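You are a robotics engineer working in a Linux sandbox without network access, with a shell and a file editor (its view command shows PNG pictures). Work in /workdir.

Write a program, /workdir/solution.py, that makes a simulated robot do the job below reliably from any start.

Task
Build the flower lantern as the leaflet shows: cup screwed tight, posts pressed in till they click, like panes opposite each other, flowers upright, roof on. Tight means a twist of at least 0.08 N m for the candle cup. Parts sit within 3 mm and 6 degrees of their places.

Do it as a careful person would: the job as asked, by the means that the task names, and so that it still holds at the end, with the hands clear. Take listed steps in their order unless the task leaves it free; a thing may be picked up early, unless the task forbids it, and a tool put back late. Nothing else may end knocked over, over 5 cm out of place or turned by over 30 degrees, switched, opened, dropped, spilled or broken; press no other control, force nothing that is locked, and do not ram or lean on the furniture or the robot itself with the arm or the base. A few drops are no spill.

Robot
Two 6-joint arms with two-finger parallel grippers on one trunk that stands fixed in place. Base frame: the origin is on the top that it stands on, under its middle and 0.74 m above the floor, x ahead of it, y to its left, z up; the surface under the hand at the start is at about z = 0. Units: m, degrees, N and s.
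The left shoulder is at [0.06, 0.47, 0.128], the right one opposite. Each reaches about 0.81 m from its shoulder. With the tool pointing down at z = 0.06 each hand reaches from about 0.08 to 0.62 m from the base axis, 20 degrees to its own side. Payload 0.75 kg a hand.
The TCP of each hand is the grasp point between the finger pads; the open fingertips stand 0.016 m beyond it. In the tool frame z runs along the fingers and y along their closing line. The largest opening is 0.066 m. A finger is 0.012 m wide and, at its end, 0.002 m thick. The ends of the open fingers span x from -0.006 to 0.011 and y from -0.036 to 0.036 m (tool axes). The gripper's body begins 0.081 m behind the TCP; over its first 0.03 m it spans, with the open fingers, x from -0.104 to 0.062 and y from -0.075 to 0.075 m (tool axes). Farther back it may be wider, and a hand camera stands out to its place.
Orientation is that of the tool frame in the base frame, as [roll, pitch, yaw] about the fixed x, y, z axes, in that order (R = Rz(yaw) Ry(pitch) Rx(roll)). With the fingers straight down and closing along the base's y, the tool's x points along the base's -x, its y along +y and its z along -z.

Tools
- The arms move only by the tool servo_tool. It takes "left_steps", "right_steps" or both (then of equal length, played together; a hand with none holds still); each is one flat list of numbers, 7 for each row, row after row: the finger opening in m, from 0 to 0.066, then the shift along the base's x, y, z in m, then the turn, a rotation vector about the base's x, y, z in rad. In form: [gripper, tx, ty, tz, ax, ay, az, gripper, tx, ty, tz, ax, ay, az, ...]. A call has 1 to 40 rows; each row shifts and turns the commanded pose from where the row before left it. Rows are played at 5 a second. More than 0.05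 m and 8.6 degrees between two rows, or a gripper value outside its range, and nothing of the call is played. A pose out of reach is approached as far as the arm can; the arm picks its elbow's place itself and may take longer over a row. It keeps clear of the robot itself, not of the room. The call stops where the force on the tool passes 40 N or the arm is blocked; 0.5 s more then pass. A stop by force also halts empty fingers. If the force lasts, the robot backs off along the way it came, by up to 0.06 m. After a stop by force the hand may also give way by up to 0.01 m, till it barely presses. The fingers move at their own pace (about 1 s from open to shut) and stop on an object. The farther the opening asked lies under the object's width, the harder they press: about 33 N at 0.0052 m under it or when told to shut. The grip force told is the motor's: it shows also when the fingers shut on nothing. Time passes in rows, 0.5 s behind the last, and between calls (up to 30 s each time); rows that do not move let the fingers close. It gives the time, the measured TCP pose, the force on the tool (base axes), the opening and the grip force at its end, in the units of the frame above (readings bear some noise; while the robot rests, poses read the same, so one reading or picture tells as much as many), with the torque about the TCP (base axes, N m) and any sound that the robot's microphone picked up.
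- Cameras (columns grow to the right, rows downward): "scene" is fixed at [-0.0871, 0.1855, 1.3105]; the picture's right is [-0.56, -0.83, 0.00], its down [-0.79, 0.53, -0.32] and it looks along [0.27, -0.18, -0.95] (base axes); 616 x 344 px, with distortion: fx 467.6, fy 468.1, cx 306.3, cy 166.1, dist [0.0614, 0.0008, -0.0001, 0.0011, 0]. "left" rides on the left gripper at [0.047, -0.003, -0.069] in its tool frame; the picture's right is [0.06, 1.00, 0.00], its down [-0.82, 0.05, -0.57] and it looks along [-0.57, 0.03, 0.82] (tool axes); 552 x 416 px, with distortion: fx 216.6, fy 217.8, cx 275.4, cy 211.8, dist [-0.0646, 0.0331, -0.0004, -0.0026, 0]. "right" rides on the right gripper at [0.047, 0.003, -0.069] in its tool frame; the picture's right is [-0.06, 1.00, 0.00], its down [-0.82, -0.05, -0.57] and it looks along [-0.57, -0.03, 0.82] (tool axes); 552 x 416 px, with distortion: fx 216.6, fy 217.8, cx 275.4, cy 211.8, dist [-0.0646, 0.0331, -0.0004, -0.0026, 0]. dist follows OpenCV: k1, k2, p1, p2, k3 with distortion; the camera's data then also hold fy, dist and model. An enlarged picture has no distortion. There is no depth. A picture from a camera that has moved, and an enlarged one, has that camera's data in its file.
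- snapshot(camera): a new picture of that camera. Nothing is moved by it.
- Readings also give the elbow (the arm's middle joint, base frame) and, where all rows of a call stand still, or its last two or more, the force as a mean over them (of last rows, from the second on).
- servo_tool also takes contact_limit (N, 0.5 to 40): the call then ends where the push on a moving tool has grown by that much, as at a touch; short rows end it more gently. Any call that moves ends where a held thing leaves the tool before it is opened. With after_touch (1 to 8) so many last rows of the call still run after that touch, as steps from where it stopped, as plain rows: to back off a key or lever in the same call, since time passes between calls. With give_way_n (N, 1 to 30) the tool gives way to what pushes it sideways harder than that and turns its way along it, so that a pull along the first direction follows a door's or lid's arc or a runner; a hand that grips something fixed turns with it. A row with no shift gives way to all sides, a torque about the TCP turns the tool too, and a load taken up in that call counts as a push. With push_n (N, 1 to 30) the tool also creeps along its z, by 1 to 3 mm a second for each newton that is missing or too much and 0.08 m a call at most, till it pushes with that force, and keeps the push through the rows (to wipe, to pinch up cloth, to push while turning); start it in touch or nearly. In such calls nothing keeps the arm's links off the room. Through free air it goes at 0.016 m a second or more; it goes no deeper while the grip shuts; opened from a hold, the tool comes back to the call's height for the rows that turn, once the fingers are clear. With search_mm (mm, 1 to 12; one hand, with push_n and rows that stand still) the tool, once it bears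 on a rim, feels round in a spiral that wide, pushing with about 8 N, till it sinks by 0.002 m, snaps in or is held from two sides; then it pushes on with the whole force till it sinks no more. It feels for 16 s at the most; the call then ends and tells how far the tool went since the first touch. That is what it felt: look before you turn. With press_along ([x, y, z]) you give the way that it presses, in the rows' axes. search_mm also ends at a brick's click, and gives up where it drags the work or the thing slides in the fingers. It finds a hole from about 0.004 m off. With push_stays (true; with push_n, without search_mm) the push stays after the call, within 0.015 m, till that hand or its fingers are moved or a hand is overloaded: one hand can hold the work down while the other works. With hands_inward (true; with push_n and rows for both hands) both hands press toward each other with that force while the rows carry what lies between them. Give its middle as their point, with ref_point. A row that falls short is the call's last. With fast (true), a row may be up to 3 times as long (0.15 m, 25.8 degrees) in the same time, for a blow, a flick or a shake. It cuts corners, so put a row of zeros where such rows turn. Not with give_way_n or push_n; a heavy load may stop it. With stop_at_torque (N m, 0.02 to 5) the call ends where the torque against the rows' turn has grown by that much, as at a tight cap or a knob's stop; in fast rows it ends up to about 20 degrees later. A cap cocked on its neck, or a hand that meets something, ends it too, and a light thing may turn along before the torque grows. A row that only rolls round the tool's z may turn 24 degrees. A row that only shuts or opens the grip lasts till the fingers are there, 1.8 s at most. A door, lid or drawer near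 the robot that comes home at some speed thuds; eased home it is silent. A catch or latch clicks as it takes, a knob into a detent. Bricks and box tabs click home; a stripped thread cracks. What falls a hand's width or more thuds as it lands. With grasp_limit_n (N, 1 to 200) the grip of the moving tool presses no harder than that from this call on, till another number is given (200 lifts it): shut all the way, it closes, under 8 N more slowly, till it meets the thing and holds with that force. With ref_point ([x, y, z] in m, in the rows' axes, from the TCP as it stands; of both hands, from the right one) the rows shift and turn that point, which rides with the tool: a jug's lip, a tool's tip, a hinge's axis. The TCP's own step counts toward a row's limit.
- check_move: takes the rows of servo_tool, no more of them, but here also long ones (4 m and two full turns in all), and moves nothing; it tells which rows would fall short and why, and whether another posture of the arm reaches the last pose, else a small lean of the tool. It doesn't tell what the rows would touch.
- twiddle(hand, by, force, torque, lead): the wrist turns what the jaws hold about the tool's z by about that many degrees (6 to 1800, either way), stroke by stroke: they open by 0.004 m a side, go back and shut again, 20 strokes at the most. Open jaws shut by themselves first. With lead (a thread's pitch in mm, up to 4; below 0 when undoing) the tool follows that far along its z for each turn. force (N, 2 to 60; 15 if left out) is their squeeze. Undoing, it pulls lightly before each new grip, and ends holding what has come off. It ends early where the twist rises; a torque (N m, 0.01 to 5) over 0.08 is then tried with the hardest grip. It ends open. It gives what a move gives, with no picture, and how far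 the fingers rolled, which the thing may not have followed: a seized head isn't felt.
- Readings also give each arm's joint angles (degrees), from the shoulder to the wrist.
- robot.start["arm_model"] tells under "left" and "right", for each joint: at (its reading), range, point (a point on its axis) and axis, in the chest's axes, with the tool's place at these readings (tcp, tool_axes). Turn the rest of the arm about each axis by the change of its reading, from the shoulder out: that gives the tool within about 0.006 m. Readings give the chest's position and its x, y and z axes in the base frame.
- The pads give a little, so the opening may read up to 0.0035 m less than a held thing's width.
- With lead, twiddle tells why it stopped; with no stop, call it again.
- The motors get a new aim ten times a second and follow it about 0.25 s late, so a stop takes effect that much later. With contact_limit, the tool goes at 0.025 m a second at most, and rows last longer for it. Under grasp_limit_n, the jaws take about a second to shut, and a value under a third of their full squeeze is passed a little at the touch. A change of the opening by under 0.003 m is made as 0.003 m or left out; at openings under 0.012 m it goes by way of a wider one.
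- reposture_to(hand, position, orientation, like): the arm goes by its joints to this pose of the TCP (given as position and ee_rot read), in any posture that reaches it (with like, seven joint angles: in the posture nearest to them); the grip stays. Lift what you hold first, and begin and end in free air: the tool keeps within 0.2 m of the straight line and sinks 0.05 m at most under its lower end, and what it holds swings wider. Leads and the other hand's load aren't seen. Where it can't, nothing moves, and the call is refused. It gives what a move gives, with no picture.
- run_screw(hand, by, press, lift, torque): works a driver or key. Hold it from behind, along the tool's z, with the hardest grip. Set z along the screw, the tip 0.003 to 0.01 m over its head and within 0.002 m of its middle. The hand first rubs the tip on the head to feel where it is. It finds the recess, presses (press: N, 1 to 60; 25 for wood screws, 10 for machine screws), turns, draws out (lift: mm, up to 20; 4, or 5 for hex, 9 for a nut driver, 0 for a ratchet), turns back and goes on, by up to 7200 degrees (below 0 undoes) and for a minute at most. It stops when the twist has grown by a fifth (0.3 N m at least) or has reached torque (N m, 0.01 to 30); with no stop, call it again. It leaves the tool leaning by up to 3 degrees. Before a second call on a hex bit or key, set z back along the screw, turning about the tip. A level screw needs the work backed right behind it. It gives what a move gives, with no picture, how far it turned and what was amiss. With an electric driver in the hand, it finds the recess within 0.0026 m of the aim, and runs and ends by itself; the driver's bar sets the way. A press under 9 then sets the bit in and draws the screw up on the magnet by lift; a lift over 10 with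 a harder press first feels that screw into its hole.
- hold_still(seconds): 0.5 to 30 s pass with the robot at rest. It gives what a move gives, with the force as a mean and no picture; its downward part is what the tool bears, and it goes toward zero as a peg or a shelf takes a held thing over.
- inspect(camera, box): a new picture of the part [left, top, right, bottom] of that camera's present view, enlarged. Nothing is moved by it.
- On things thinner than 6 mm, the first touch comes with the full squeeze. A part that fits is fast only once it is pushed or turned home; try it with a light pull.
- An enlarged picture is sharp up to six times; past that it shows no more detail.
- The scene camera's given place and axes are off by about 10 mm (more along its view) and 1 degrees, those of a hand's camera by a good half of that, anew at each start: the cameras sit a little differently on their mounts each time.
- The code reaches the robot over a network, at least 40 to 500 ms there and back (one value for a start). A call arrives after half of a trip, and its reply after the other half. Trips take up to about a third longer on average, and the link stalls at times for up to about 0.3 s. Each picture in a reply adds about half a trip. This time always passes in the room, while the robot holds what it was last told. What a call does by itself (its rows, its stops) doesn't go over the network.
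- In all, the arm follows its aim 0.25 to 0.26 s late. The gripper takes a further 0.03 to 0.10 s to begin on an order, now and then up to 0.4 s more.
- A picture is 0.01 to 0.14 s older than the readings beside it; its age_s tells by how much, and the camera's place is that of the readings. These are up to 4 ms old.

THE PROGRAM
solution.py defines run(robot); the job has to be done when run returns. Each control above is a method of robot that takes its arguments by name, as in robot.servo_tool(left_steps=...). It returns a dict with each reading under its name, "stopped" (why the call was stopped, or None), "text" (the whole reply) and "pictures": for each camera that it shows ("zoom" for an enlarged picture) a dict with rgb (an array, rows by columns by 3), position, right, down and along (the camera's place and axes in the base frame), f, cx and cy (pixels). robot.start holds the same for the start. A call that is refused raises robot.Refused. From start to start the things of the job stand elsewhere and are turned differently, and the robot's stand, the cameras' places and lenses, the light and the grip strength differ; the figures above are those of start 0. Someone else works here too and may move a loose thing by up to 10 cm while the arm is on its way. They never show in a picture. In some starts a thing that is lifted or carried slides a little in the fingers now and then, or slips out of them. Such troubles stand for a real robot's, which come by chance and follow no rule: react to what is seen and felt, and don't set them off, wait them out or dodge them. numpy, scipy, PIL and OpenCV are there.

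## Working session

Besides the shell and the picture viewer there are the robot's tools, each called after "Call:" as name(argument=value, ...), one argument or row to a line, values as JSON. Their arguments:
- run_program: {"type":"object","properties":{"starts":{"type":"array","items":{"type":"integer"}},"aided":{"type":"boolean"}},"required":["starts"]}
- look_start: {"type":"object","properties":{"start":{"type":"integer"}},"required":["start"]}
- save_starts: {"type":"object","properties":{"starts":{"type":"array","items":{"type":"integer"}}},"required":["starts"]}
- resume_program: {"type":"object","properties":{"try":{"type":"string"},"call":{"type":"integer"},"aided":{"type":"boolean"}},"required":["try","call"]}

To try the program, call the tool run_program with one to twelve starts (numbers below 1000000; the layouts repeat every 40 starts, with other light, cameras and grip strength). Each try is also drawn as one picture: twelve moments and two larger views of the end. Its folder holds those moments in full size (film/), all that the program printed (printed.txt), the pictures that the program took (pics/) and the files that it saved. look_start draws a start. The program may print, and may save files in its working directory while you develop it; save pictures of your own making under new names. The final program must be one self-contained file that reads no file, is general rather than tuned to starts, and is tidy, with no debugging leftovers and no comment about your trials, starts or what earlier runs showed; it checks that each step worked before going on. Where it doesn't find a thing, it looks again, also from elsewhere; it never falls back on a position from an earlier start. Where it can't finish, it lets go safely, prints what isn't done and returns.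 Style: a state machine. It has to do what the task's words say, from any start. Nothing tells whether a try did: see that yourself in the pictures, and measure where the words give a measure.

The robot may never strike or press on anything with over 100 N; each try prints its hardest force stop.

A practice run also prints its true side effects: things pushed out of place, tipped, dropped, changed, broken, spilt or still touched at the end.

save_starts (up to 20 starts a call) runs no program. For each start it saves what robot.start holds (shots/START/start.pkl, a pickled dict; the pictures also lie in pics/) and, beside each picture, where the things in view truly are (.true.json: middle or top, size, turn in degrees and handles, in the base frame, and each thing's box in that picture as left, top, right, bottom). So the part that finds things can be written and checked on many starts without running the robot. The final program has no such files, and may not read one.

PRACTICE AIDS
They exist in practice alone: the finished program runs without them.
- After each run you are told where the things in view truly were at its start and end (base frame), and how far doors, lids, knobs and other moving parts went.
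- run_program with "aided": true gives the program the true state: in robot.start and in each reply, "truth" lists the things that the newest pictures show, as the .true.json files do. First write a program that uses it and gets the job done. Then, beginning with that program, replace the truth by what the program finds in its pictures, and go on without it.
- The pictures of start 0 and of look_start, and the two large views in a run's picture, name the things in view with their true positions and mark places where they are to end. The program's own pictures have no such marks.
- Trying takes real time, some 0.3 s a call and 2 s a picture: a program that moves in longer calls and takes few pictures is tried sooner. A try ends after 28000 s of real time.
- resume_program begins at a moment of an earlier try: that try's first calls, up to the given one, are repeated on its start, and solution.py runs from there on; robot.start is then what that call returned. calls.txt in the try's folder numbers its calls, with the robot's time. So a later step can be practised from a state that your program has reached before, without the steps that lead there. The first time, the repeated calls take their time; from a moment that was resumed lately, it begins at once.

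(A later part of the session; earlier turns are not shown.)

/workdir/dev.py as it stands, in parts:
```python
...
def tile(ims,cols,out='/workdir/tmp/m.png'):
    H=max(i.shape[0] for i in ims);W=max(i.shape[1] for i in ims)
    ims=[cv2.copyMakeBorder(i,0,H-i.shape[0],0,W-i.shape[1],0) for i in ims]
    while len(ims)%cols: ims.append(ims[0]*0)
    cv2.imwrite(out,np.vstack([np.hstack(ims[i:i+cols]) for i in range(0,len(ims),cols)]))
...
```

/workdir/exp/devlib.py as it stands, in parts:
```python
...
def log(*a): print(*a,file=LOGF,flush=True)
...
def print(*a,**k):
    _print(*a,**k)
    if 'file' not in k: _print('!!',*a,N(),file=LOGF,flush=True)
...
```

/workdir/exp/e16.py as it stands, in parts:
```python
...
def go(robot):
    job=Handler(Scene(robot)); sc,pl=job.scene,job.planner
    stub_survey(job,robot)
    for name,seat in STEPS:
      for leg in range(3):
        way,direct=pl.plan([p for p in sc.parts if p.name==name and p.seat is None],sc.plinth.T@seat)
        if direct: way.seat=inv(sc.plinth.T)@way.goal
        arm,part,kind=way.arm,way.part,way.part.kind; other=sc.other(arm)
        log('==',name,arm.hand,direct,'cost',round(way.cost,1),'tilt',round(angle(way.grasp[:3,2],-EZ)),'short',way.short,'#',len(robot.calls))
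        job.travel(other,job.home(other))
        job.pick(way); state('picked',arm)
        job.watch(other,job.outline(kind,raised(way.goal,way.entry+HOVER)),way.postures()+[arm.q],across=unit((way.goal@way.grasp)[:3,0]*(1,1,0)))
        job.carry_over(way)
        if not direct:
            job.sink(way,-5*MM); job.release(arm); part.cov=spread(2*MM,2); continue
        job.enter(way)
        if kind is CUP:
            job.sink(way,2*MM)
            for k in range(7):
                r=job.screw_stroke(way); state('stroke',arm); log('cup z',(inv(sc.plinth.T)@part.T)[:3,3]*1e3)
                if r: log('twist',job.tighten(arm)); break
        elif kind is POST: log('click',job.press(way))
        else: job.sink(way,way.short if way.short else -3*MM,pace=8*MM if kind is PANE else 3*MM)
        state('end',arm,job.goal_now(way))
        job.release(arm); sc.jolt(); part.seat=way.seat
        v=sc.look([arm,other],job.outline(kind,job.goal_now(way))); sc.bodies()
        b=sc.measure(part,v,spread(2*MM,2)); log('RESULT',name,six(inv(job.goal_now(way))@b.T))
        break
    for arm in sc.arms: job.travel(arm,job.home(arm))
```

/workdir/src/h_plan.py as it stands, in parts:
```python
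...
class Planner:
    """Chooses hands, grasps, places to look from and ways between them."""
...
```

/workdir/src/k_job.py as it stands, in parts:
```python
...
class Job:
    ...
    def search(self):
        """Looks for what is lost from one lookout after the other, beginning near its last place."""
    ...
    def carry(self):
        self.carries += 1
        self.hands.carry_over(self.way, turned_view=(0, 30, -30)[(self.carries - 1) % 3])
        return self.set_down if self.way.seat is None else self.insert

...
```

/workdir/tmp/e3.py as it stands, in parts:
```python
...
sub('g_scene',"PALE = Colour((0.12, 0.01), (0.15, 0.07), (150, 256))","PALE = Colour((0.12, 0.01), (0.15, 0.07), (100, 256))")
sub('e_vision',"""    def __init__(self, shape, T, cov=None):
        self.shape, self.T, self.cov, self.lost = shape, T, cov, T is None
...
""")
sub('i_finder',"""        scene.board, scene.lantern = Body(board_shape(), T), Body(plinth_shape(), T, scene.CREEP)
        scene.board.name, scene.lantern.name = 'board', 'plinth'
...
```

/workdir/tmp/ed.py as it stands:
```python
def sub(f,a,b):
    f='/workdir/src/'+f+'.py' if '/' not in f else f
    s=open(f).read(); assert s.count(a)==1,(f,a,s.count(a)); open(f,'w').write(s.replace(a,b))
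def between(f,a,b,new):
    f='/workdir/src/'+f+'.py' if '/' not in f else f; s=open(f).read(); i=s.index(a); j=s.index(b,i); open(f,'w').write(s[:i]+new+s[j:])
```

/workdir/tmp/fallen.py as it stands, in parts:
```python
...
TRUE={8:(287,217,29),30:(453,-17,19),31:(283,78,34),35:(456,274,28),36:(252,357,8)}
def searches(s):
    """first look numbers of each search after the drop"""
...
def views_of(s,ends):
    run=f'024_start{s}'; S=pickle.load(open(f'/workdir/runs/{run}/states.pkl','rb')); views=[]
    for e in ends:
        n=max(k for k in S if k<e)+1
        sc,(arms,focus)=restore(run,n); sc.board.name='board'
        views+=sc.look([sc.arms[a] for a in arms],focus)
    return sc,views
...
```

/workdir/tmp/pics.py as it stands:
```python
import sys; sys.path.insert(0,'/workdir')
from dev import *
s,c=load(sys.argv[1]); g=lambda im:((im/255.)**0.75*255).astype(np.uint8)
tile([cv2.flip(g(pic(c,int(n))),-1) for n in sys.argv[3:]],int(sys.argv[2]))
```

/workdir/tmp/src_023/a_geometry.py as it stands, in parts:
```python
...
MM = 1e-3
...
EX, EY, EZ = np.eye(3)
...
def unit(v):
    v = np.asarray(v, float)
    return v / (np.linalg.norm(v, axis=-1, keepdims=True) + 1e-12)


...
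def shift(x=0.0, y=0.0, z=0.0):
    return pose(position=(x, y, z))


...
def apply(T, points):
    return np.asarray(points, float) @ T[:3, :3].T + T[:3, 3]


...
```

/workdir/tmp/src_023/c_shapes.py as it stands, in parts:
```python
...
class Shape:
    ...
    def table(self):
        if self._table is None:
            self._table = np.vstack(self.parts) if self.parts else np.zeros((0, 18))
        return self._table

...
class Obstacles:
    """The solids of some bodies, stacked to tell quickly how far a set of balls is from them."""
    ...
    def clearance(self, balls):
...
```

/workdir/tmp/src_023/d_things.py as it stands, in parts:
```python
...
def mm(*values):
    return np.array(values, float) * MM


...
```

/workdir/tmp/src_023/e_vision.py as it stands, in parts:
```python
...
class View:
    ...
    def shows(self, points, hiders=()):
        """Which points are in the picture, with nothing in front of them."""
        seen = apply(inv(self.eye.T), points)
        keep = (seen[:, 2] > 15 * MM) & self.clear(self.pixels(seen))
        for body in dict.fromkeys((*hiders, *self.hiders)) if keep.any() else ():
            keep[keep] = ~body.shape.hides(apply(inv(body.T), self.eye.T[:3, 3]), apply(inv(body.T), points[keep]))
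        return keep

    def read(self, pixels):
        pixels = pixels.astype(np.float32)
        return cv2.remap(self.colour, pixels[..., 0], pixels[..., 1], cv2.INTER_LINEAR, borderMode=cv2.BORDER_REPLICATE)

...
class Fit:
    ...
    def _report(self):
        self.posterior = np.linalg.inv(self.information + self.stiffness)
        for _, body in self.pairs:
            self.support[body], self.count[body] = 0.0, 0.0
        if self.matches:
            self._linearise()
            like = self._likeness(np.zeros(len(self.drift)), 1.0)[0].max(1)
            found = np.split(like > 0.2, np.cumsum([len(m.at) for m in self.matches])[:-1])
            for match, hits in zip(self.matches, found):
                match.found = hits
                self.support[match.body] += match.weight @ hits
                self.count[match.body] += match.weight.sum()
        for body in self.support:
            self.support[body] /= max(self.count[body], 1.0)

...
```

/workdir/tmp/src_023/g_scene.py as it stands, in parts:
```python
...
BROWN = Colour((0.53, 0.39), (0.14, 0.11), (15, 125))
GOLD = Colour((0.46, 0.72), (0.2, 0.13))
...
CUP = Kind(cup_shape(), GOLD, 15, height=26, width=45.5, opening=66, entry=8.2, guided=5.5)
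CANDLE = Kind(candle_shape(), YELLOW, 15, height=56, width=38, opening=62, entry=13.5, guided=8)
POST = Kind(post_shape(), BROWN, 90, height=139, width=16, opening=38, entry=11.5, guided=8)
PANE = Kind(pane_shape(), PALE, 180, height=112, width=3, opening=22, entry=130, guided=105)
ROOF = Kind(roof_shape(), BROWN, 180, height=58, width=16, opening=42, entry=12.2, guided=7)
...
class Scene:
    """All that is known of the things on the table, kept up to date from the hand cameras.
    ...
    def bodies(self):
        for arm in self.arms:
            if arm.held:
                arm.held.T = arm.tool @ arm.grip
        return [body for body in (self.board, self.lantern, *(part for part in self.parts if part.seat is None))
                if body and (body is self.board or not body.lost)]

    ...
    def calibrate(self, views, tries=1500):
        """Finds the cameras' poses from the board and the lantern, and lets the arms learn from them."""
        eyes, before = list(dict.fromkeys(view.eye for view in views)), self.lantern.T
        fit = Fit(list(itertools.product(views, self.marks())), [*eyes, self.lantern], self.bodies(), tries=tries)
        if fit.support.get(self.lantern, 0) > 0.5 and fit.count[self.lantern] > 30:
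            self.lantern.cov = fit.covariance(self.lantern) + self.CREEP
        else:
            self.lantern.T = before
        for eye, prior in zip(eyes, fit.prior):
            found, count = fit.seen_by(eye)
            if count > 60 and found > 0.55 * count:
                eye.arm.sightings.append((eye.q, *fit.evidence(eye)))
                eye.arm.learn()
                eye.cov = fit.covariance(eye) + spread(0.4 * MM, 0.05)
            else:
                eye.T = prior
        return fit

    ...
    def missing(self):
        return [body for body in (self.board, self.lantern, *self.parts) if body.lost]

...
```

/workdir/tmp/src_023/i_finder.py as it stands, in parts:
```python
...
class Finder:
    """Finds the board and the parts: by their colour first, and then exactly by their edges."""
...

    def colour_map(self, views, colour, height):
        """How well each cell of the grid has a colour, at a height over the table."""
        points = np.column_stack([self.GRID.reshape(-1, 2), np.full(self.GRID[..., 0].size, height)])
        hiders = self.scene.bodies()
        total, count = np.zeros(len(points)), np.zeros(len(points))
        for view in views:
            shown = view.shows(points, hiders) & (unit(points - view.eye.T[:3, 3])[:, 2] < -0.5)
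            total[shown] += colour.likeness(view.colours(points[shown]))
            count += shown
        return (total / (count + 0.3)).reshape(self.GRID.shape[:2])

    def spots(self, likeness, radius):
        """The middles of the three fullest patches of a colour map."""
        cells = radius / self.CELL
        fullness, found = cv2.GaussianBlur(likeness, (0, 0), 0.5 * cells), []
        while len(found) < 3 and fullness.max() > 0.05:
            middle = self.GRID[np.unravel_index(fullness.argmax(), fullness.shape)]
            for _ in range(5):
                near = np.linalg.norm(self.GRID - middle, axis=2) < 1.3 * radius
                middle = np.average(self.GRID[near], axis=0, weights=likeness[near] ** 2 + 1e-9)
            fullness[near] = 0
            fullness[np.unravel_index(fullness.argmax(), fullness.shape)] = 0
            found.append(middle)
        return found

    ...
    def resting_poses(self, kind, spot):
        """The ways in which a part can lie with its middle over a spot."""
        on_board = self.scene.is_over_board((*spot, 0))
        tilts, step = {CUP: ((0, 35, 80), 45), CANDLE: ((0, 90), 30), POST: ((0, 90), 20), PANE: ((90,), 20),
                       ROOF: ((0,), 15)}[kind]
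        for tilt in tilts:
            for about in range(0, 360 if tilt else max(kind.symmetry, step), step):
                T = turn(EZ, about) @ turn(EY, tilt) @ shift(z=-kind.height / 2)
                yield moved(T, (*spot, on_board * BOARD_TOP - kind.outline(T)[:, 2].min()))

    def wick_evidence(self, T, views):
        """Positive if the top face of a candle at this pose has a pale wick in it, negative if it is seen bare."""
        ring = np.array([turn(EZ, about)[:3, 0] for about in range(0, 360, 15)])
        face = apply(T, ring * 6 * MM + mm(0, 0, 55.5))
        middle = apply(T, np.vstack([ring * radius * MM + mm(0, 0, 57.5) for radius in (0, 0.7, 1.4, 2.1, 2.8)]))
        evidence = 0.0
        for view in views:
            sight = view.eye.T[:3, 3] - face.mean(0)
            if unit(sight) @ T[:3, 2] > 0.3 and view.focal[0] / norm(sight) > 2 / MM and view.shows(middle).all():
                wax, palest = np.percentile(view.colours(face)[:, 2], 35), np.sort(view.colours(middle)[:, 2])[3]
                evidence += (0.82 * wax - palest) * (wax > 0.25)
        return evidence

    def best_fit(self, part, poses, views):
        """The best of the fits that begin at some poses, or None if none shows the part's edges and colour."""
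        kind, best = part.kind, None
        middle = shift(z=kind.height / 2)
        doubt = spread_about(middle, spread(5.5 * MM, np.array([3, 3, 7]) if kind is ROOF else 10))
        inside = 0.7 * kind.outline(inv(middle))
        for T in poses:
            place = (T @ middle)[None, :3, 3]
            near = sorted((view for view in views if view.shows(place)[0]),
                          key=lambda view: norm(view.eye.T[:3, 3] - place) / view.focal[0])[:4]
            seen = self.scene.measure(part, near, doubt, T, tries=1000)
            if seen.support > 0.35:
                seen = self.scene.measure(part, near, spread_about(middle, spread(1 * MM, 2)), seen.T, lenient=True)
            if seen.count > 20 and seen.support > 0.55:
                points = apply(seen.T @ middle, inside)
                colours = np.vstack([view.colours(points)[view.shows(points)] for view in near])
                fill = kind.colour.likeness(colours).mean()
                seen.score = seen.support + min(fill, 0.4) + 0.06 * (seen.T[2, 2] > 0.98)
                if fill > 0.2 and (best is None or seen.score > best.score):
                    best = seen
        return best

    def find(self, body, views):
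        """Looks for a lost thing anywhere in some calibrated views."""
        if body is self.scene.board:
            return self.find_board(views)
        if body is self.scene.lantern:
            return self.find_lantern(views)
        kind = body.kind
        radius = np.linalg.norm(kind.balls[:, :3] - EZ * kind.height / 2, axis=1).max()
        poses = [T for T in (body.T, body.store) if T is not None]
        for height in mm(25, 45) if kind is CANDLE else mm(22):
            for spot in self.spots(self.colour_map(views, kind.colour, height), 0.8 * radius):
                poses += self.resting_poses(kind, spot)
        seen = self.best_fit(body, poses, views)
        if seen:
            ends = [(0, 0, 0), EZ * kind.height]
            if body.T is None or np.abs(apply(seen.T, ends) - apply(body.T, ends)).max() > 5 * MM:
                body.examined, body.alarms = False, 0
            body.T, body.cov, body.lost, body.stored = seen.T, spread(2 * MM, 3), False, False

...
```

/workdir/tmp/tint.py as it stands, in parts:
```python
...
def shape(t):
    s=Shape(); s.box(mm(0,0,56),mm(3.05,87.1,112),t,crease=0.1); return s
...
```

View /workdir/tmp/m.png

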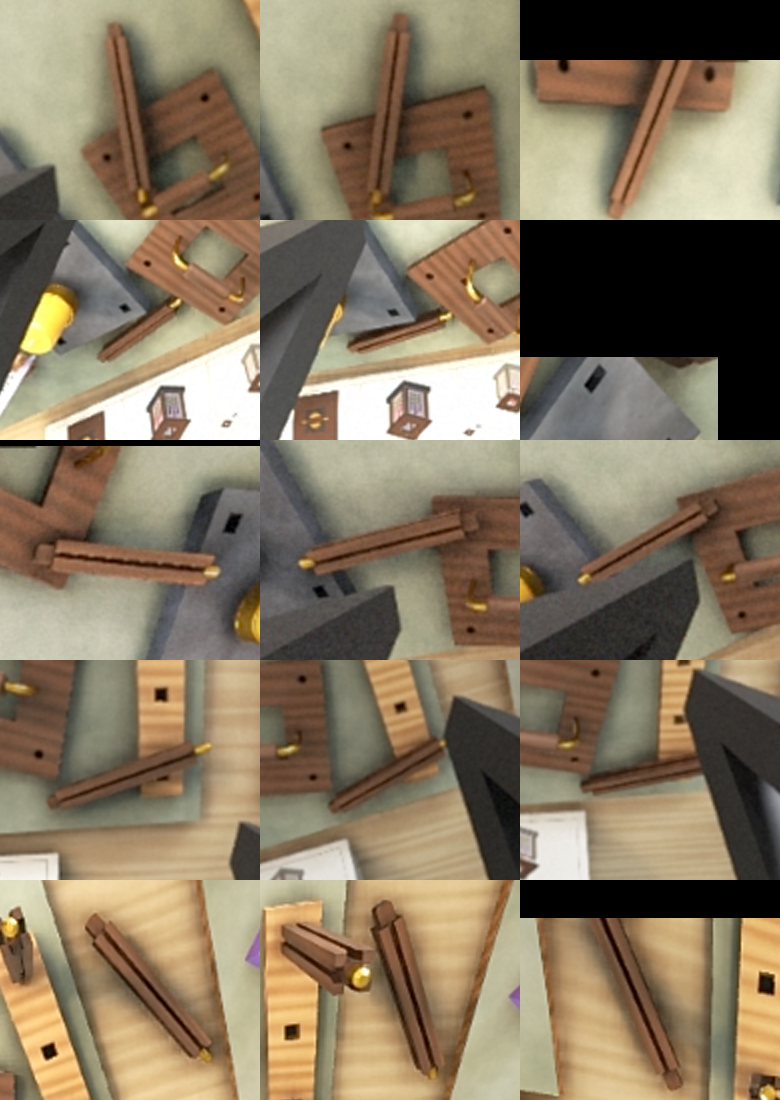

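```bash
cd /workdir/tmp && cat > e25.py <<'EOF'
from ed import *
sub('e_vision','''        for _, body in self.pairs:
            self.support[body], self.count[body] = 0.0, 0.0
''','''        for body in (*self.free, *(body for _, body in self.pairs)):
            self.support[body], self.count[body] = 0.0, 0.0
''')
sub('g_scene',"if fit.support.get(self.lantern, 0) > 0.5 and","if fit.support[self.lantern] > 0.5 and")
between('i_finder','    def colour_map(self','    def spots(self','''    def colour_map(self, views, colour, height):
        """How well each cell of the grid has a colour, at a height over the table.  Known parts don't count."""
        points = np.column_stack([self.GRID.reshape(-1, 2), np.full(self.GRID[..., 0].size, height)])
        hiders = self.scene.bodies()
        alike = [part for part in self.scene.parts if part in hiders and part.kind.colour is colour]
        total, count = np.zeros(len(points)), np.zeros(len(points))
        for view in views:
            eye = view.eye.T[:3, 3]
            behind = eye + (points - eye) * eye[2] / (eye[2] - height)
            shown = view.shows(points, hiders) & view.shows(behind, alike) & (unit(points - eye)[:, 2] < -0.5)
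            total[shown] += colour.likeness(view.colours(points[shown]))
            count += shown
        return (total / (count + 0.3)).reshape(self.GRID.shape[:2])

''')
sub('i_finder','''{CUP: ((0, 35, 80), 45), CANDLE: ((0, 90), 30), POST: ((0, 90), 20), PANE: ((90,), 20),
                       ROOF: ((0,), 15)}[kind]''','''{CUP: ((0, 35, 80), 45), CANDLE: ((0, 90), 30), POST: ((0,), 30), PANE: ((90,), 20),
                       ROOF: ((0,), 15)}[kind]''')
sub('i_finder','''    def wick_evidence(self''','''    def fallen_posts(self, views):
        """Poses of a post along the two plainest brown bars.  It may lie across other things, or partly hidden."""
        offsets, bars = (self.GRID[:25, :25] - self.GRID[12, 12]), []
        for height in mm(8, 19, 28, 36):
            likeness = self.colour_map(views, BROWN, height)
            for T in (turn(EZ, about) for about in range(0, 180, 6)):
                along, across = offsets @ T[:2, 0] / (57 * MM), offsets @ T[:2, 1] / (9 * MM)
                ridge = cv2.filter2D(likeness, -1, (np.abs(along) < 1) * (1 - across ** 2) * np.exp(-across ** 2 / 2))
                middle = self.GRID[np.unravel_index(ridge.argmax(), ridge.shape)]
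                bars.append((ridge.max(), shift(*middle, height) @ T))
        for (_, T), end, off in itertools.product(sorted(bars, key=lambda bar: -bar[0])[:2], (90, -90), mm(0, -20, 20)):
            yield T @ turn(EY, end) @ shift(z=off - POST.height / 2)

    def pin_evidence(self, post, T, views):
        """How plainly a post at this pose shows its brass pin; negative if it would reach into something."""
        others = [body for body in self.scene.bodies() if body is not post]
        if Obstacles(others).clearance(carry(T, mm(*((0, 0, z, 4) for z in range(25, 126, 10))))) < 0:
            return -1.0
        pin = apply(T, mm((0, 0, 130), (0, 0, 133), (0, 0, 136)))
        colours = np.vstack([view.colours(pin)[view.shows(pin, others)] for view in views])
        return GOLD.likeness(colours).sum() / (len(colours) + 1)

    def wick_evidence(self''')
sub('i_finder','''                if fill > 0.2 and (best is None or seen.score > best.score):
''','''                pin = self.pin_evidence(part, seen.T, near) if kind is POST else 0
                seen.score += pin
                if fill > 0.2 and pin >= 0 and (best is None or seen.score > best.score):
''')
sub('i_finder','''        seen = self.best_fit(body, poses, views)
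''','''        if kind is POST:
            poses += self.fallen_posts(views)
        seen = self.best_fit(body, poses, views)
''')
EOF
python e25.py; cat > fallen2.py <<'EOF'
from fallen import *
import time
V=len(sys.argv)>1
_pin=Finder.pin_evidence; _m=Scene.measure; last=[None]
def m(s,*a,**k): last[0]=_m(s,*a,**k); return last[0]
Scene.measure=m
def pin(s,post,T,views):
    r=_pin(s,post,T,views)
    if V: print('      cand',(apply(T,mm(0,0,69.5))*1e3).round(),T[:3,2].round(2),'sup %.2f/%d score %.2f pin %.2f'%(last[0].support,last[0].count,last[0].score,r))
    return r
Finder.pin_evidence=pin
for s,p in TRUE.items():
    if V and str(s) not in sys.argv[1:]: continue
    for ends in searches(s)[:1 if V else 3]:
        sc,views=views_of(s,ends); F=Finder(sc,Planner(sc)); b=sc.missing()[0]; t=time.time()
        F.find(b,views)
        print(s,ends,p,'lost' if b.lost else ((apply(b.T,mm(0,0,69.5))*1e3).round(),b.T[:3,2].round(2)),'%.1fs'%(time.time()-t))
EOF
OMP_NUM_THREADS=1 python fallen2.py
```

```text
8 [267, 270, 273] (287, 217, 29) lost 1.9s
30 [385, 388, 391] (453, -17, 19) (array([458., -21.,  18.]), array([-0.12,  0.99, -0.01])) 1.9s
30 [406, 409, 412] (453, -17, 19) (array([455.,  -9.,  20.]), array([-0.14,  0.99,  0.02])) 2.1s
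31 [313, 316, 319] (283, 78, 34) (array([276.,  78.,  34.]), array([ 0.09, -0.99,  0.11])) 2.1s
31 [334, 337, 340] (283, 78, 34) (array([276.,  77.,  33.]), array([ 0.09, -0.99,  0.1 ])) 1.8s
31 [356, 359, 362] (283, 78, 34) (array([276.,  76.,  35.]), array([ 0.09, -1.  ,  0.02])) 2.1s
35 [480, 483, 486] (456, 274, 28) (array([459., 269.,  27.]), array([-0.32,  0.93,  0.18])) 2.0s
36 [302, 305, 308] (252, 357, 8) (array([259., 371.,   9.]), array([0.9 , 0.44, 0.02])) 2.3s
36 [325, 328, 331] (252, 357, 8) (array([262., 374.,   4.]), array([0.9 , 0.45, 0.02])) 1.7s
36 [346, 349, 352] (252, 357, 8) (array([244., 361.,  31.]), array([0.89, 0.44, 0.1 ])) 1.8s
```

```bash
cd /workdir/tmp && OMP_NUM_THREADS=1 python fallen2.py 8 31 36
```

```text
8 [267, 270, 273] (287, 217, 29) lost 2.0s
      cand [276.  77.  34.] [-0.09  0.99 -0.13] sup 0.83/233 score 1.23 pin 0.02
      cand [278.  47.  38.] [-0.08  0.98 -0.15] sup 0.65/222 score 1.05 pin 0.05
      cand [275.  86.  33.] [-0.09  0.99 -0.1 ] sup 0.76/235 score 1.16 pin 0.02
      cand [276.  77.  34.] [ 0.09 -0.99  0.11] sup 0.86/222 score 1.26 pin 0.10
      cand [275.  88.  32.] [ 0.09 -0.99  0.1 ] sup 0.78/229 score 1.18 pin 0.08
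      cand [278.  47.  38.] [ 0.08 -0.98  0.19] sup 0.66/206 score 1.06 pin 0.00
      cand [276.  77.  34.] [-0.09  0.99 -0.13] sup 0.83/235 score 1.23 pin 0.02
      cand [278.  48.  38.] [-0.08  0.98 -0.17] sup 0.66/222 score 1.06 pin 0.05
      cand [275.  91.  32.] [-0.09  0.99 -0.11] sup 0.75/234 score 1.15 pin 0.02
      cand [276.  78.  34.] [ 0.09 -0.99  0.11] sup 0.87/222 score 1.27 pin 0.10
      cand [274.  92.  32.] [ 0.09 -0.99  0.11] sup 0.78/222 score 1.18 pin 0.05
      cand [278.  53.  37.] [ 0.08 -0.98  0.16] sup 0.71/207 score 1.11 pin 0.00
31 [313, 316, 319] (283, 78, 34) (array([276.,  78.,  34.]), array([ 0.09, -0.99,  0.11])) 2.4s
      cand [259. 371.  10.] [0.9  0.44 0.02] sup 0.93/228 score 1.33 pin 0.45
      cand [227. 355.   9.] [ 0.89  0.45 -0.02] sup 0.70/257 score 1.10 pin 0.01
      cand [260. 371.   9.] [0.9  0.45 0.  ] sup 0.92/227 score 1.32 pin 0.45
      cand [251. 367.   9.] [-0.9  -0.4  -0.16] sup 0.86/248 score 1.26 pin 0.02
      cand [260. 372.   9.] [-0.9  -0.44 -0.04] sup 0.91/237 score 1.31 pin 0.05
      cand [223. 352.  13.] [-0.86 -0.48  0.2 ] sup 0.64/263 score 1.04 pin 0.00
      cand [259. 371.   9.] [0.9  0.44 0.02] sup 0.93/223 score 1.33 pin 0.45
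      cand [239. 362.   7.] [0.9  0.42 0.07] sup 0.80/247 score 1.20 pin 0.02
      cand [271. 377.   9.] [0.9  0.44 0.03] sup 0.85/215 score 1.25 pin 0.02
      cand [251. 368.   8.] [-0.9  -0.41 -0.14] sup 0.85/246 score 1.25 pin 0.02
      cand [260. 372.   8.] [-0.9  -0.44 -0.03] sup 0.90/239 score 1.30 pin 0.05
      cand [224. 353.  11.] [-0.87 -0.47  0.14] sup 0.62/269 score 1.02 pin 0.00
36 [302, 305, 308] (252, 357, 8) (array([259., 371.,   9.]), array([0.9 , 0.44, 0.02])) 2.3s
```

```bash
cd /workdir/tmp && cat > fallen3.py <<'EOF'
from fallen import *
for s,p in TRUE.items():
    sc,views=views_of(s,searches(s)[0]); F=Finder(sc,Planner(sc)); b=sc.missing()[0]
    if s==8:
        for T in list(F.fallen_posts(views))[::6]: print('bar',(apply(T,mm(0,0,69.5))*1e3).round(),T[:3,2].round(2))
        ims=[cv2.resize((F.colour_map(views,BROWN,h)[30:120,110:220]*255).astype(np.uint8),None,fx=3,fy=3,interpolation=0) for h in mm(8,19,28,36)]
        tile([cv2.cvtColor(i,cv2.COLOR_GRAY2BGR) for i in ims],4)
    F.find(b,views)
    if not b.lost:
        for v in views:
            P=apply(b.T,mm((0,0,130),(0,0,133),(0,0,136),(0,0,6))); print(s,v.shows(P)*1,v.colours(P).round(2).tolist())
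EOF
OMP_NUM_THREADS=1 python fallen3.py
```

```text
bar [295. 445.   8.] [1. 0. 0.]
bar [295. 445.   8.] [-0.99  0.1   0.  ]
30 [1 1 1 1] [[66.23999786376953, 0.5, 0.41999998688697815], [73.18000030517578, 0.46000000834465027, 0.4699999988079071], [134.47000122070312, 0.25999999046325684, 0.3499999940395355], [126.41999816894531, 0.019999999552965164, 0.1599999964237213]]
30 [1 1 1 1] [[66.12000274658203, 0.44999998807907104, 0.4099999964237213], [79.9000015258789, 0.4000000059604645, 0.4699999988079071], [133.25, 0.25999999046325684, 0.3799999952316284], [140.6300048828125, 0.009999999776482582, 0.15000000596046448]]
30 [0 0 0 0] [[98.83000183105469, 0.019999999552965164, 0.009999999776482582], [99.77999877929688, 0.009999999776482582, 0.019999999552965164], [100.79000091552734, 0.0, 0.019999999552965164], [83.80999755859375, 0.15000000596046448, 0.23000000417232513]]
31 [1 1 1 1] [[126.98999786376953, 0.30000001192092896, 0.3700000047683716], [144.19000244140625, 0.30000001192092896, 0.38999998569488525], [177.50999450683594, 0.1899999976158142, 0.2800000011920929], [67.04000091552734, 0.49000000953674316, 0.36000001430511475]]
31 [1 1 1 1] [[114.43000030517578, 0.36000001430511475, 0.47999998927116394], [129.57000732421875, 0.3499999940395355, 0.5600000023841858], [152.9199981689453, 0.25999999046325684, 0.4399999976158142], [48.630001068115234, 0.5199999809265137, 0.38999998569488525]]
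31 [0 0 0 1] [[98.77999877929688, 0.3400000035762787, 0.5099999904632568], [147.11000061035156, 0.25, 0.4300000071525574], [150.39999389648438, 0.23000000417232513, 0.38999998569488525], [48.720001220703125, 0.46000000834465027, 0.3199999928474426]]
35 [1 1 1 1] [[135.17999267578125, 0.30000001192092896, 0.49000000953674316], [136.17999267578125, 0.33000001311302185, 0.5400000214576721], [152.88999938964844, 0.25999999046325684, 0.44999998807907104], [41.849998474121094, 0.5099999904632568, 0.3700000047683716]]
35 [0 0 0 1] [[96.1500015258789, 0.25999999046325684, 0.3799999952316284], [29.219999313354492, 0.23999999463558197, 0.3700000047683716], [20.40999984741211, 0.07000000029802322, 0.14000000059604645], [48.689998626708984, 0.4699999988079071, 0.3499999940395355]]
35 [0 0 0 1] [[23.06999969482422, 0.07000000029802322, 0.10999999940395355], [23.6299991607666, 0.07999999821186066, 0.05999999865889549], [23.700000762939453, 0.07999999821186066, 0.07000000029802322], [31.81999969482422, 0.47999998927116394, 0.3499999940395355]]
36 [1 1 1 1] [[77.87999725341797, 0.44999998807907104, 0.5600000023841858], [102.47000122070312, 0.4300000071525574, 0.6100000143051147], [98.69999694824219, 0.44999998807907104, 0.6399999856948853], [68.19000244140625, 0.550000011920929, 0.4099999964237213]]
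36 [1 1 1 1] [[79.45999908447266, 0.46000000834465027, 0.5299999713897705], [99.58000183105469, 0.4099999964237213, 0.550000011920929], [108.56999969482422, 0.4000000059604645, 0.550000011920929], [65.16000366210938, 0.5899999737739563, 0.4300000071525574]]
36 [0 0 0 1] [[105.41000366210938, 0.3199999928474426, 0.3400000035762787], [97.61000061035156, 0.33000001311302185, 0.3499999940395355], [84.69000244140625, 0.3499999940395355, 0.36000001430511475], [59.869998931884766, 0.5899999737739563, 0.41999998688697815]]
```

View /workdir/tmp/m.png

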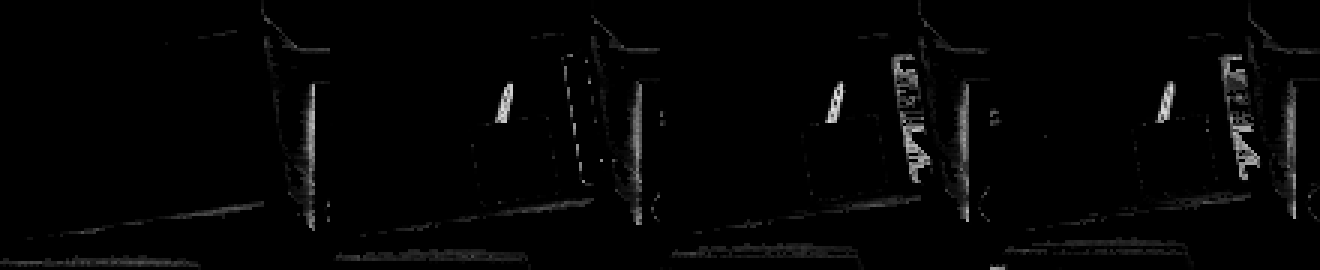

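```bash
cd /workdir/tmp && cat > e26.py <<'EOF'
from ed import *
between('i_finder','    def fallen_posts(self','    def wick_evidence(self','''    def fallen_posts(self, views):
        """Poses of a post along the three plainest brown bars.  It may lie across other things, or partly hidden."""
        offsets, heights = self.GRID[:25, :25] - self.GRID[12, 12], mm(8, 19, 28, 36)
        maps = [self.colour_map(views, BROWN, height) ** 2 for height in heights]
        bars, ridges = [], []
        for (height, likeness), about in itertools.product(zip(heights, maps), range(0, 180, 6)):
            T = shift(z=height) @ turn(EZ, about)
            along, across = offsets @ T[:2, 0] / (57 * MM), offsets @ T[:2, 1] / (9 * MM)
            bars.append(T)
            ridges.append(cv2.filter2D(likeness, -1, (abs(along) < 1) * (1 - across ** 2) * np.exp(-across ** 2 / 2)))
        ridges = np.array(ridges)
        for _ in range(3):
            k, *cell = np.unravel_index(ridges.argmax(), ridges.shape)
            T = shift(*self.GRID[tuple(cell)]) @ bars[k]
            ridges[:, (np.abs((self.GRID - T[:2, 3]) @ T[:2, :2]) < mm(100, 20)).all(2)] = 0
            for end, off in itertools.product((90, -90), np.arange(-48, 49, 12) * MM):
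                yield T @ turn(EY, end) @ shift(z=off - POST.height / 2)

    def pin_evidence(self, post, T, views):
        """How plainly a post at this pose shows its brass pin, up to 1; negative if it would reach into something."""
        others = [body for body in self.scene.bodies() if body is not post]
        if Obstacles(others).clearance(carry(T, mm(*((0, 0, z, 4) for z in range(25, 126, 10))))) < 0:
            return -1.0
        pin = apply(T, mm((0, 0, 130), (0, 0, 133), (0, 0, 136)))
        yellowness = np.concatenate([view.colours(pin)[view.shows(pin, others), 2] for view in views])
        return np.clip((yellowness - 0.38) / 0.15, 0, 1).sum() / (len(yellowness) + 1)

''')
sub('i_finder','seen.score += pin\n','seen.score += 0.3 * pin\n')
EOF
python e26.py; OMP_NUM_THREADS=1 python fallen2.py
```

```text
8 [267, 270, 273] (287, 217, 29) (array([291., 213.,  29.]), array([ 0.96, -0.22,  0.16])) 4.1s
30 [385, 388, 391] (453, -17, 19) (array([458., -21.,  17.]), array([-0.12,  0.99, -0.01])) 4.3s
30 [406, 409, 412] (453, -17, 19) (array([455., -15.,  20.]), array([-0.09,  1.  , -0.05])) 4.6s
31 [313, 316, 319] (283, 78, 34) (array([276.,  78.,  34.]), array([ 0.09, -0.99,  0.12])) 4.5s
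31 [334, 337, 340] (283, 78, 34) (array([276.,  77.,  33.]), array([ 0.09, -0.99,  0.1 ])) 3.7s
31 [356, 359, 362] (283, 78, 34) (array([276.,  78.,  33.]), array([ 0.09, -0.99,  0.12])) 4.0s
35 [480, 483, 486] (456, 274, 28) (array([459., 269.,  27.]), array([-0.32,  0.93,  0.18])) 4.2s
36 [302, 305, 308] (252, 357, 8) (array([259., 372.,   8.]), array([0.9 , 0.44, 0.02])) 4.6s
36 [325, 328, 331] (252, 357, 8) (array([267., 377.,  -0.]), array([ 0.89,  0.46, -0.05])) 3.8s
36 [346, 349, 352] (252, 357, 8) (array([253., 367.,  15.]), array([0.89, 0.43, 0.11])) 3.2s
```

```bash
cd /workdir && grep -B14 -A6 "#590 \[1.6" runs/023_start24/log.txt | cut -c1-220; echo; grep -B12 -A3 "#711 \[4.9" runs/020_start22/log.txt | cut -c1-220; echo; grep -B6 -A12 "left the tool" runs/023_start13/log.txt | cut -c1-200
```

```text
   calib #568 r 0.1/0.0 563/736 l 0.3/0.1 706/800 pl 0.79 [0.5, -0.6, -0.1]
   measure lavender pane #568 [-0.8, -0.0, 0.1, -0.2, 0.1, 0.2] sup 0.96 n 271
   measure lavender pane #568 [-0.8, -0.0, 0.1, -0.2, 0.1, 0.2] sup 0.96 n 271
   measure lavender pane #568 [-0.1, 0.0, 0.2, 0.1, -0.2, -0.0] sup 0.96 n 269
RESULT lavender pane #568 [0.0, 0.0, 0.0, 0.0, 0.0, 0.0]
!! The lavender pane is in place. #568
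== fetch #568 lavender pane right direct cost 0.3 tilt 10 short 0
   calib #573 r 0.5/0.1 556/569 pl 0.00 [0.5, -0.6, -0.1]
   measure lavender pane #573 [0.1, -0.1, -0.2, -0.0, -0.0, 0.0] sup 0.98 n 207
   picked #578 gap 2.1 grip 26.0
> carry #580 t 955.0
   hover #584 True 1.0,0.2,138.7|-1 (1)
   calib #590 r 0.3/0.0 319/417 l 0.3/0.1 725/824 pl 0.82 [0.4, -0.8, -0.2]
   measure lavender pane #590 [1.9, -1.1, -0.0, 1.2, -0.2, -0.2] sup 0.66 n 386
   measure lavender pane #590 [1.6, -0.2, -20.0, 0.8, -0.9, 0.1] sup 0.93 n 376
   hover #591 True -0.3,0.5,143.2|-8 (1)
   calib #597 r 0.6/0.1 284/354 l 0.2/0.0 761/824 pl 0.86 [0.4, -0.7, -0.1]
   measure lavender pane #597 [-0.1, -0.1, -0.6, -0.1, -0.0, -0.0] sup 0.90 n 434
> insert #597 t 981.5
   hover #597 True  (0)
   sink #611 False -1.5,2.3,139.1|6 -0.2,-0.0,127.5|7 -0.2,-1.0,124.0|6 1.3,-0.3,120.9|6 1.1,-0.3,118.8|6 0.2,-0.2,114.7|6 -1.3,-0.6,112.0|-4 -2.2,-1.7,118.1|-7 -0.5,-0.2,118.2|-2 -0.2,-0.2,116.5|2 0.9,-0.1,114.1|3 1.1,-

   measure lavender pane #691 [-0.6, 0.0, 0.0, -0.5, 0.3, -0.4] sup 0.96 n 126
   measure lavender pane #691 [-0.0, 0.0, 0.0, -0.0, 0.0, 0.0] sup 0.96 n 125
RESULT lavender pane #691 [-0.4, 1.8, 0.1, -0.4, 0.2, -0.0]
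!! The lavender pane is in place. #691
== fetch #691 lavender pane right direct cost 0.2 tilt 10 short 0
   calib #695 r 0.7/0.1 818/915 pl 0.86 [1.9, 2.1, -1.2]
   measure lavender pane #695 [-0.2, 0.0, -0.2, -0.1, 0.1, 0.0] sup 0.94 n 196
   picked #699 gap 2.3 grip 23.4
> carry #701 t 1252.6
   hover #705 True -0.4,0.2,139.8|-0 (1)
   calib #711 r 0.2/0.1 375/404 l 0.3/0.1 689/835 pl 0.85 [1.9, 2.1, -1.0]
   measure lavender pane #711 [4.5, 8.9, -6.8, 1.2, -2.8, -0.1] sup 0.56 n 450
   measure lavender pane #711 [4.9, 9.4, -19.7, 1.4, -2.6, -0.1] sup 0.81 n 466
   hover #713 True -3.4,0.5,140.9|-8 0.0,0.1,140.7|-9 (2)
   calib #719 r 0.3/0.1 426/478 l 0.2/0.1 702/844 pl 0.83 [1.9, 2.0, -1.0]
   measure lavender pane #719 [-0.0, 3.0, -1.1, 1.1, -0.2, 0.5] sup 0.80 n 489

   found cup #69 [546.79 307.82  -0.43] tilt 0 sup 0.80/797 score 1.26
== fetch #69 cup left direct cost 1.0 tilt 0 short 0
   calib #73 l 0.2/0.1 159/176 pl 0.93 [-0.1, -0.1, -0.0]
   measure cup #73 [-0.1, -0.7, 0.5, -1.5, 0.4, -0.0] sup 0.67 n 420
   picked #78 gap 44.8 grip 24.7
> carry #80 t 194.0
    #82 servo_tool STOP stopped in row 8 (left hand): the held thing left the tool; the commanded pose is now the measured one []
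!! Setback in "carry": stopped in row 8 (left hand): the held thing left the tool; the commanded pose is now the measured one #82
> recover #82 t 206.7
> search #88 t 214.1
   calib #92 l 0.5/0.1 280/313 pl 0.82 [0.1, -0.2, -0.0]
   calib #95 l 0.3/0.0 280/305 pl 0.91 [0.0, -0.2, -0.0]
   calib #98 l 0.2/0.0 316/351 pl 0.93 [-0.1, -0.3, 0.1]
   found cup #98 [525.35 241.17  -7.2 ] tilt 9 sup 0.87/102 score 1.33
   calib #102 l 0.3/0.1 183/194 pl 0.00 [-0.1, -0.3, 0.1]
   calib #106 l 0.3/0.1 337/393 pl 0.00 [-0.1, -0.3, 0.1]
   found cup #106 [523.91 244.89  -2.49] tilt 1 sup 0.78/835 score 1.24
== fetch #106 cup left direct cost 1.1 tilt 0 short 0
   calib #113 l 0.0/0.0 22/22 pl 0.00 [-0.1, -0.3, 0.1]
   measure cup #113 [-0.3, -0.3, -1.1, -3.3, 0.3, 0.0] sup 0.67 n 423
```

```bash
cd /workdir && cat > tmp/slides.py <<'EOF'
import glob,re,numpy as np,collections
for d in sorted(glob.glob('runs/02[0234]_start*')):
    L=open(d+'/log.txt').read().split('\n'); st=None; out=[]; last={}
    for l in L:
        if l.startswith('> '): st=l.split()[1]
        if l.startswith('== fetch'): st='fetch'; head=l
        m=re.match(r'   measure (.*?) (#\d+) (\[.*\]) sup (\S+)',l)
        if m and st in('carry','insert'):
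            v=np.array(eval(m[3]))
            if abs(v[2])>3.5 and float(m[4])>0.7: last[m[2]]=(m[1],st,m[2],v.tolist(),m[4],re.search(r'tilt \d+',head)[0])
    for v in last.values(): print(d[5:],*v)
EOF
python tmp/slides.py
```

```text
020_start14 post carry #408 [2.2, 0.0, -3.8, -0.1, -1.1, 0.6] 0.92 tilt 0
020_start14 lavender pane carry #457 [0.7, -5.8, -4.1, -3.3, -0.3, -0.1] 0.72 tilt 50
020_start2 lavender pane carry #717 [-0.0, -7.4, 4.9, -4.7, -0.2, 0.1] 0.86 tilt 10
020_start22 lavender pane carry #711 [4.9, 9.4, -19.7, 1.4, -2.6, -0.1] 0.81 tilt 10
020_start22 heather pane carry #820 [0.2, -1.0, -9.1, -0.9, -0.1, -0.3] 0.88 tilt 30
020_start9 cup carry #119 [-0.8, -0.7, 3.7, 0.2, 2.1, 0.0] 0.73 tilt 0
022_start11 cup carry #118 [-0.6, -0.6, 3.8, -0.0, 3.7, -0.0] 0.72 tilt 0
022_start18 post carry #362 [-2.5, -1.5, -3.6, -0.8, 1.1, 1.1] 0.83 tilt 40
022_start18 lavender pane carry #674 [0.3, -6.0, -4.4, -3.7, -0.3, 0.1] 0.93 tilt 10
022_start3 lavender pane carry #589 [0.8, -6.1, -4.5, -3.8, -0.5, -0.3] 0.88 tilt 10
022_start32 roof carry #764 [-0.6, -1.2, 4.3, -1.6, 0.5, 0.4] 0.87 tilt 10
022_start33 lavender pane carry #572 [1.2, 0.1, -5.4, -0.3, -0.7, -0.2] 0.82 tilt 20
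022_start33 heather pane carry #702 [0.3, 0.9, -5.4, 0.6, -0.2, -0.5] 0.76 tilt 20
023_start13 roof carry #834 [0.7, -0.2, 4.2, 0.5, -0.4, -0.0] 0.87 tilt 10
023_start18 post insert #416 [-0.8, -1.4, -5.0, -0.7, 0.5, 0.1] 0.89 tilt 20
023_start23 heather pane carry #664 [-0.1, -2.4, -5.0, -1.5, 0.1, -0.2] 0.88 tilt 30
023_start24 cup carry #92 [-0.6, -0.3, 4.1, -2.4, 0.6, 0.0] 0.73 tilt 0
023_start24 lavender pane carry #590 [1.6, -0.2, -20.0, 0.8, -0.9, 0.1] 0.93 tilt 10
023_start26 roof carry #936 [-0.4, -0.9, -5.1, -0.4, 2.0, 0.3] 0.83 tilt 25
023_start5 cup carry #89 [0.1, -0.4, 3.9, -1.7, -2.6, 0.0] 0.74 tilt 0
023_start7 cup carry #93 [0.0, -0.9, 3.6, -2.4, -2.1, 0.0] 0.76 tilt 0
023_start7 lavender pane carry #617 [0.8, 5.7, -4.3, 3.1, -0.5, -0.2] 0.81 tilt 30
024_start1 post carry #294 [7.6, 3.6, -5.5, 1.9, -3.6, 1.4] 0.71 tilt 20
024_start1 post carry #306 [13.3, -1.1, -5.7, -0.6, -6.2, -0.3] 0.90 tilt 20
024_start35 post carry #418 [1.6, -2.1, -3.7, -0.8, -0.9, 0.6] 0.90 tilt 10
```

```bash
cd /workdir && cat tmp/calls.py; python tmp/calls.py 023_start24 574 591 | cut -c1-200; python tmp/calls.py 020_start22 696 706 | cut -c1-200; python tmp/pics.py 023_start24 2 586 589
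```

```text
import sys,pickle,numpy as np
np.set_printoptions(precision=1,suppress=True,linewidth=200)
run,a,b=sys.argv[1],int(sys.argv[2]),int(sys.argv[3])
start,calls=pickle.load(open(f'runs/{run}/calls.pkl','rb'))
for i in range(a,b+1):
    n,k,r=calls[i-1]
    s='%d %s '%(i,n)
    for h in('left','right'):
        if h+'_steps' in k and h+'_position' in r:
            st=np.array(k[h+'_steps']).reshape(-1,7)
            s+='%s rows %d g%.0f d%s pos %s rot %s F %s gap %.1f'%(h[0],len(st),st[-1,0]*1e3,st[:,1:4].sum(0)*1e3,np.array(r[h+'_position'])*1e3,np.array(r[h+'_ee_rot']),np.array(r[h+'_ft_force']),r[h+'_finger_gap']*1e3)
    print(s,r.get('stopped') or '',r.get('heard',''),r.get('refused',''))
574 servo_tool r rows 2 g22 d[ -1.6  -0.9 -19. ] pos [ 269.  -294.8  150.2] rot [177.  -10.6  94. ] F [0.3 0.4 3.1] gap 22.3   
575 servo_tool r rows 1 g22 d[  0.3   2.9 -11.5] pos [ 269.1 -292.9  139.2] rot [177.4 -10.6  93.5] F [1.3 0.8 3.3] gap 22.3   
576 servo_tool r rows 1 g22 d[  0.2   2.9 -11.6] pos [ 269.6 -288.7  128.2] rot [177.4 -10.4  93.5] F [0.2 1.1 3.1] gap 22.3   
577 servo_tool r rows 2 g22 d[-0.3  0.2 -9.4] pos [ 269.  -287.8  118.9] rot [177.8 -10.7  94. ] F [0.7 0.5 2.9] gap 22.3   
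578 servo_tool r rows 2 g0 d[0. 0. 0.] pos [ 269.4 -287.8  117.6] rot [177.5 -10.7  94. ] F [0.7 0.3 6.3] gap 2.1   
579 servo_tool r rows 5 g0 d[ 0.   0.4 33. ] pos [ 266.7 -289.5  142.4] rot [178.8 -10.   93.9] F [ 1.1  1.  -5.5] gap 2.1   
580 servo_tool r rows 2 g0 d[2.4 1.8 8.4] pos [ 269.4 -287.3  151.4] rot [177.8 -10.6  93.6] F [ 0.2 -0.7 -5.2] gap 2.1   
581 servo_tool l rows 32 g66 d[ -44.2 -313.1    1.1] pos [208.7  43.7 304.2] rot [144.2  23.1  97.3] F [ 0.1  6.9 -2.6] gap 65.9   
582 servo_tool r rows 40 g0 d[  9.  275.  140.3] pos [284.4 -10.6 294.8] rot [174.7 -17.3  95.3] F [-2.  -3.5 -2.4] gap 2.1   
583 servo_tool r rows 2 g0 d[ -5.2   2.4 -16.5] pos [278.3  -7.9 278.6] rot [177.5 -15.3  93.8] F [1.4 1.8 3. ] gap 2.1   
584 servo_tool r rows 1 g0 d[-3.5 -2.4 -0. ] pos [276.4  -9.5 275.1] rot [178.3 -14.5  93.5] F [-1.  -0.8 -0.9] gap 2.1   
585 hold_still    
586 snapshot    
587 inspect    
588 hold_still    
589 snapshot    
590 inspect    
591 servo_tool r rows 2 g0 d[-0.6  0.3 23.6] pos [274.2  -9.6 299.6] rot [178.8 -14.4  93.5] F [ -5.  -11.9  -8.5] gap 2.1   
696 servo_tool r rows 3 g22 d[  1.1   2.8 -28.5] pos [ 264.4 -318.1  142.5] rot [-176.7    9.2  -85.5] F [0.5 0.6 3.1] gap 22.0   
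697 servo_tool r rows 3 g22 d[ -2.2   5.  -22.9] pos [ 262.3 -313.9  119.4] rot [-176.8    8.9  -85. ] F [ 1.4 -0.2  2.8] gap 22.0   
698 servo_tool r rows 1 g22 d[ 0.7  1.2 -0. ] pos [ 262.3 -313.6  118.4] rot [-176.9    8.9  -85. ] F [ 0.4 -0.5  2.8] gap 22.0   
699 servo_tool r rows 2 g0 d[0. 0. 0.] pos [ 262.5 -313.3  118.3] rot [-176.8    9.   -85. ] F [-0.2 -0.8  4.6] gap 2.3   
700 servo_tool r rows 5 g0 d[ 1.2  0.5 32.8] pos [ 261.6 -314.4  142.5] rot [-178.     8.1  -85.6] F [ 1.  -0.2 -4.3] gap 2.3   
701 servo_tool r rows 2 g0 d[1.1 1.1 8.8] pos [ 261.5 -313.3  151. ] rot [-176.7    8.8  -85.3] F [ 0.9  0.  -4.4] gap 2.3   
702 servo_tool l rows 35 g66 d[ -65.5 -322.3   44.5] pos [168.6  48.4 351.4] rot [-152.7   31.7  171.1] F [-0.2  5.6 -4.5] gap 66.1   
703 servo_tool r rows 40 g0 d[  9.8 281.9 125.4] pos [277.1 -28.5 281.4] rot [-175.4   14.5  -87. ] F [0.6 0.7 2.1] gap 2.3   
704 servo_tool r rows 1 g0 d[0. 0. 0.] pos [276.8 -28.5 280.7] rot [-175.5   14.4  -87. ] F [1.5 2.2 2. ] gap 2.3   
705 servo_tool r rows 1 g0 d[-3.9 -1.9 -0.2] pos [273.  -29.8 278.9] rot [-176.7   13.8  -87.4] F [ 0.  -1.9 -0.3] gap 2.3   
706 hold_still    
```

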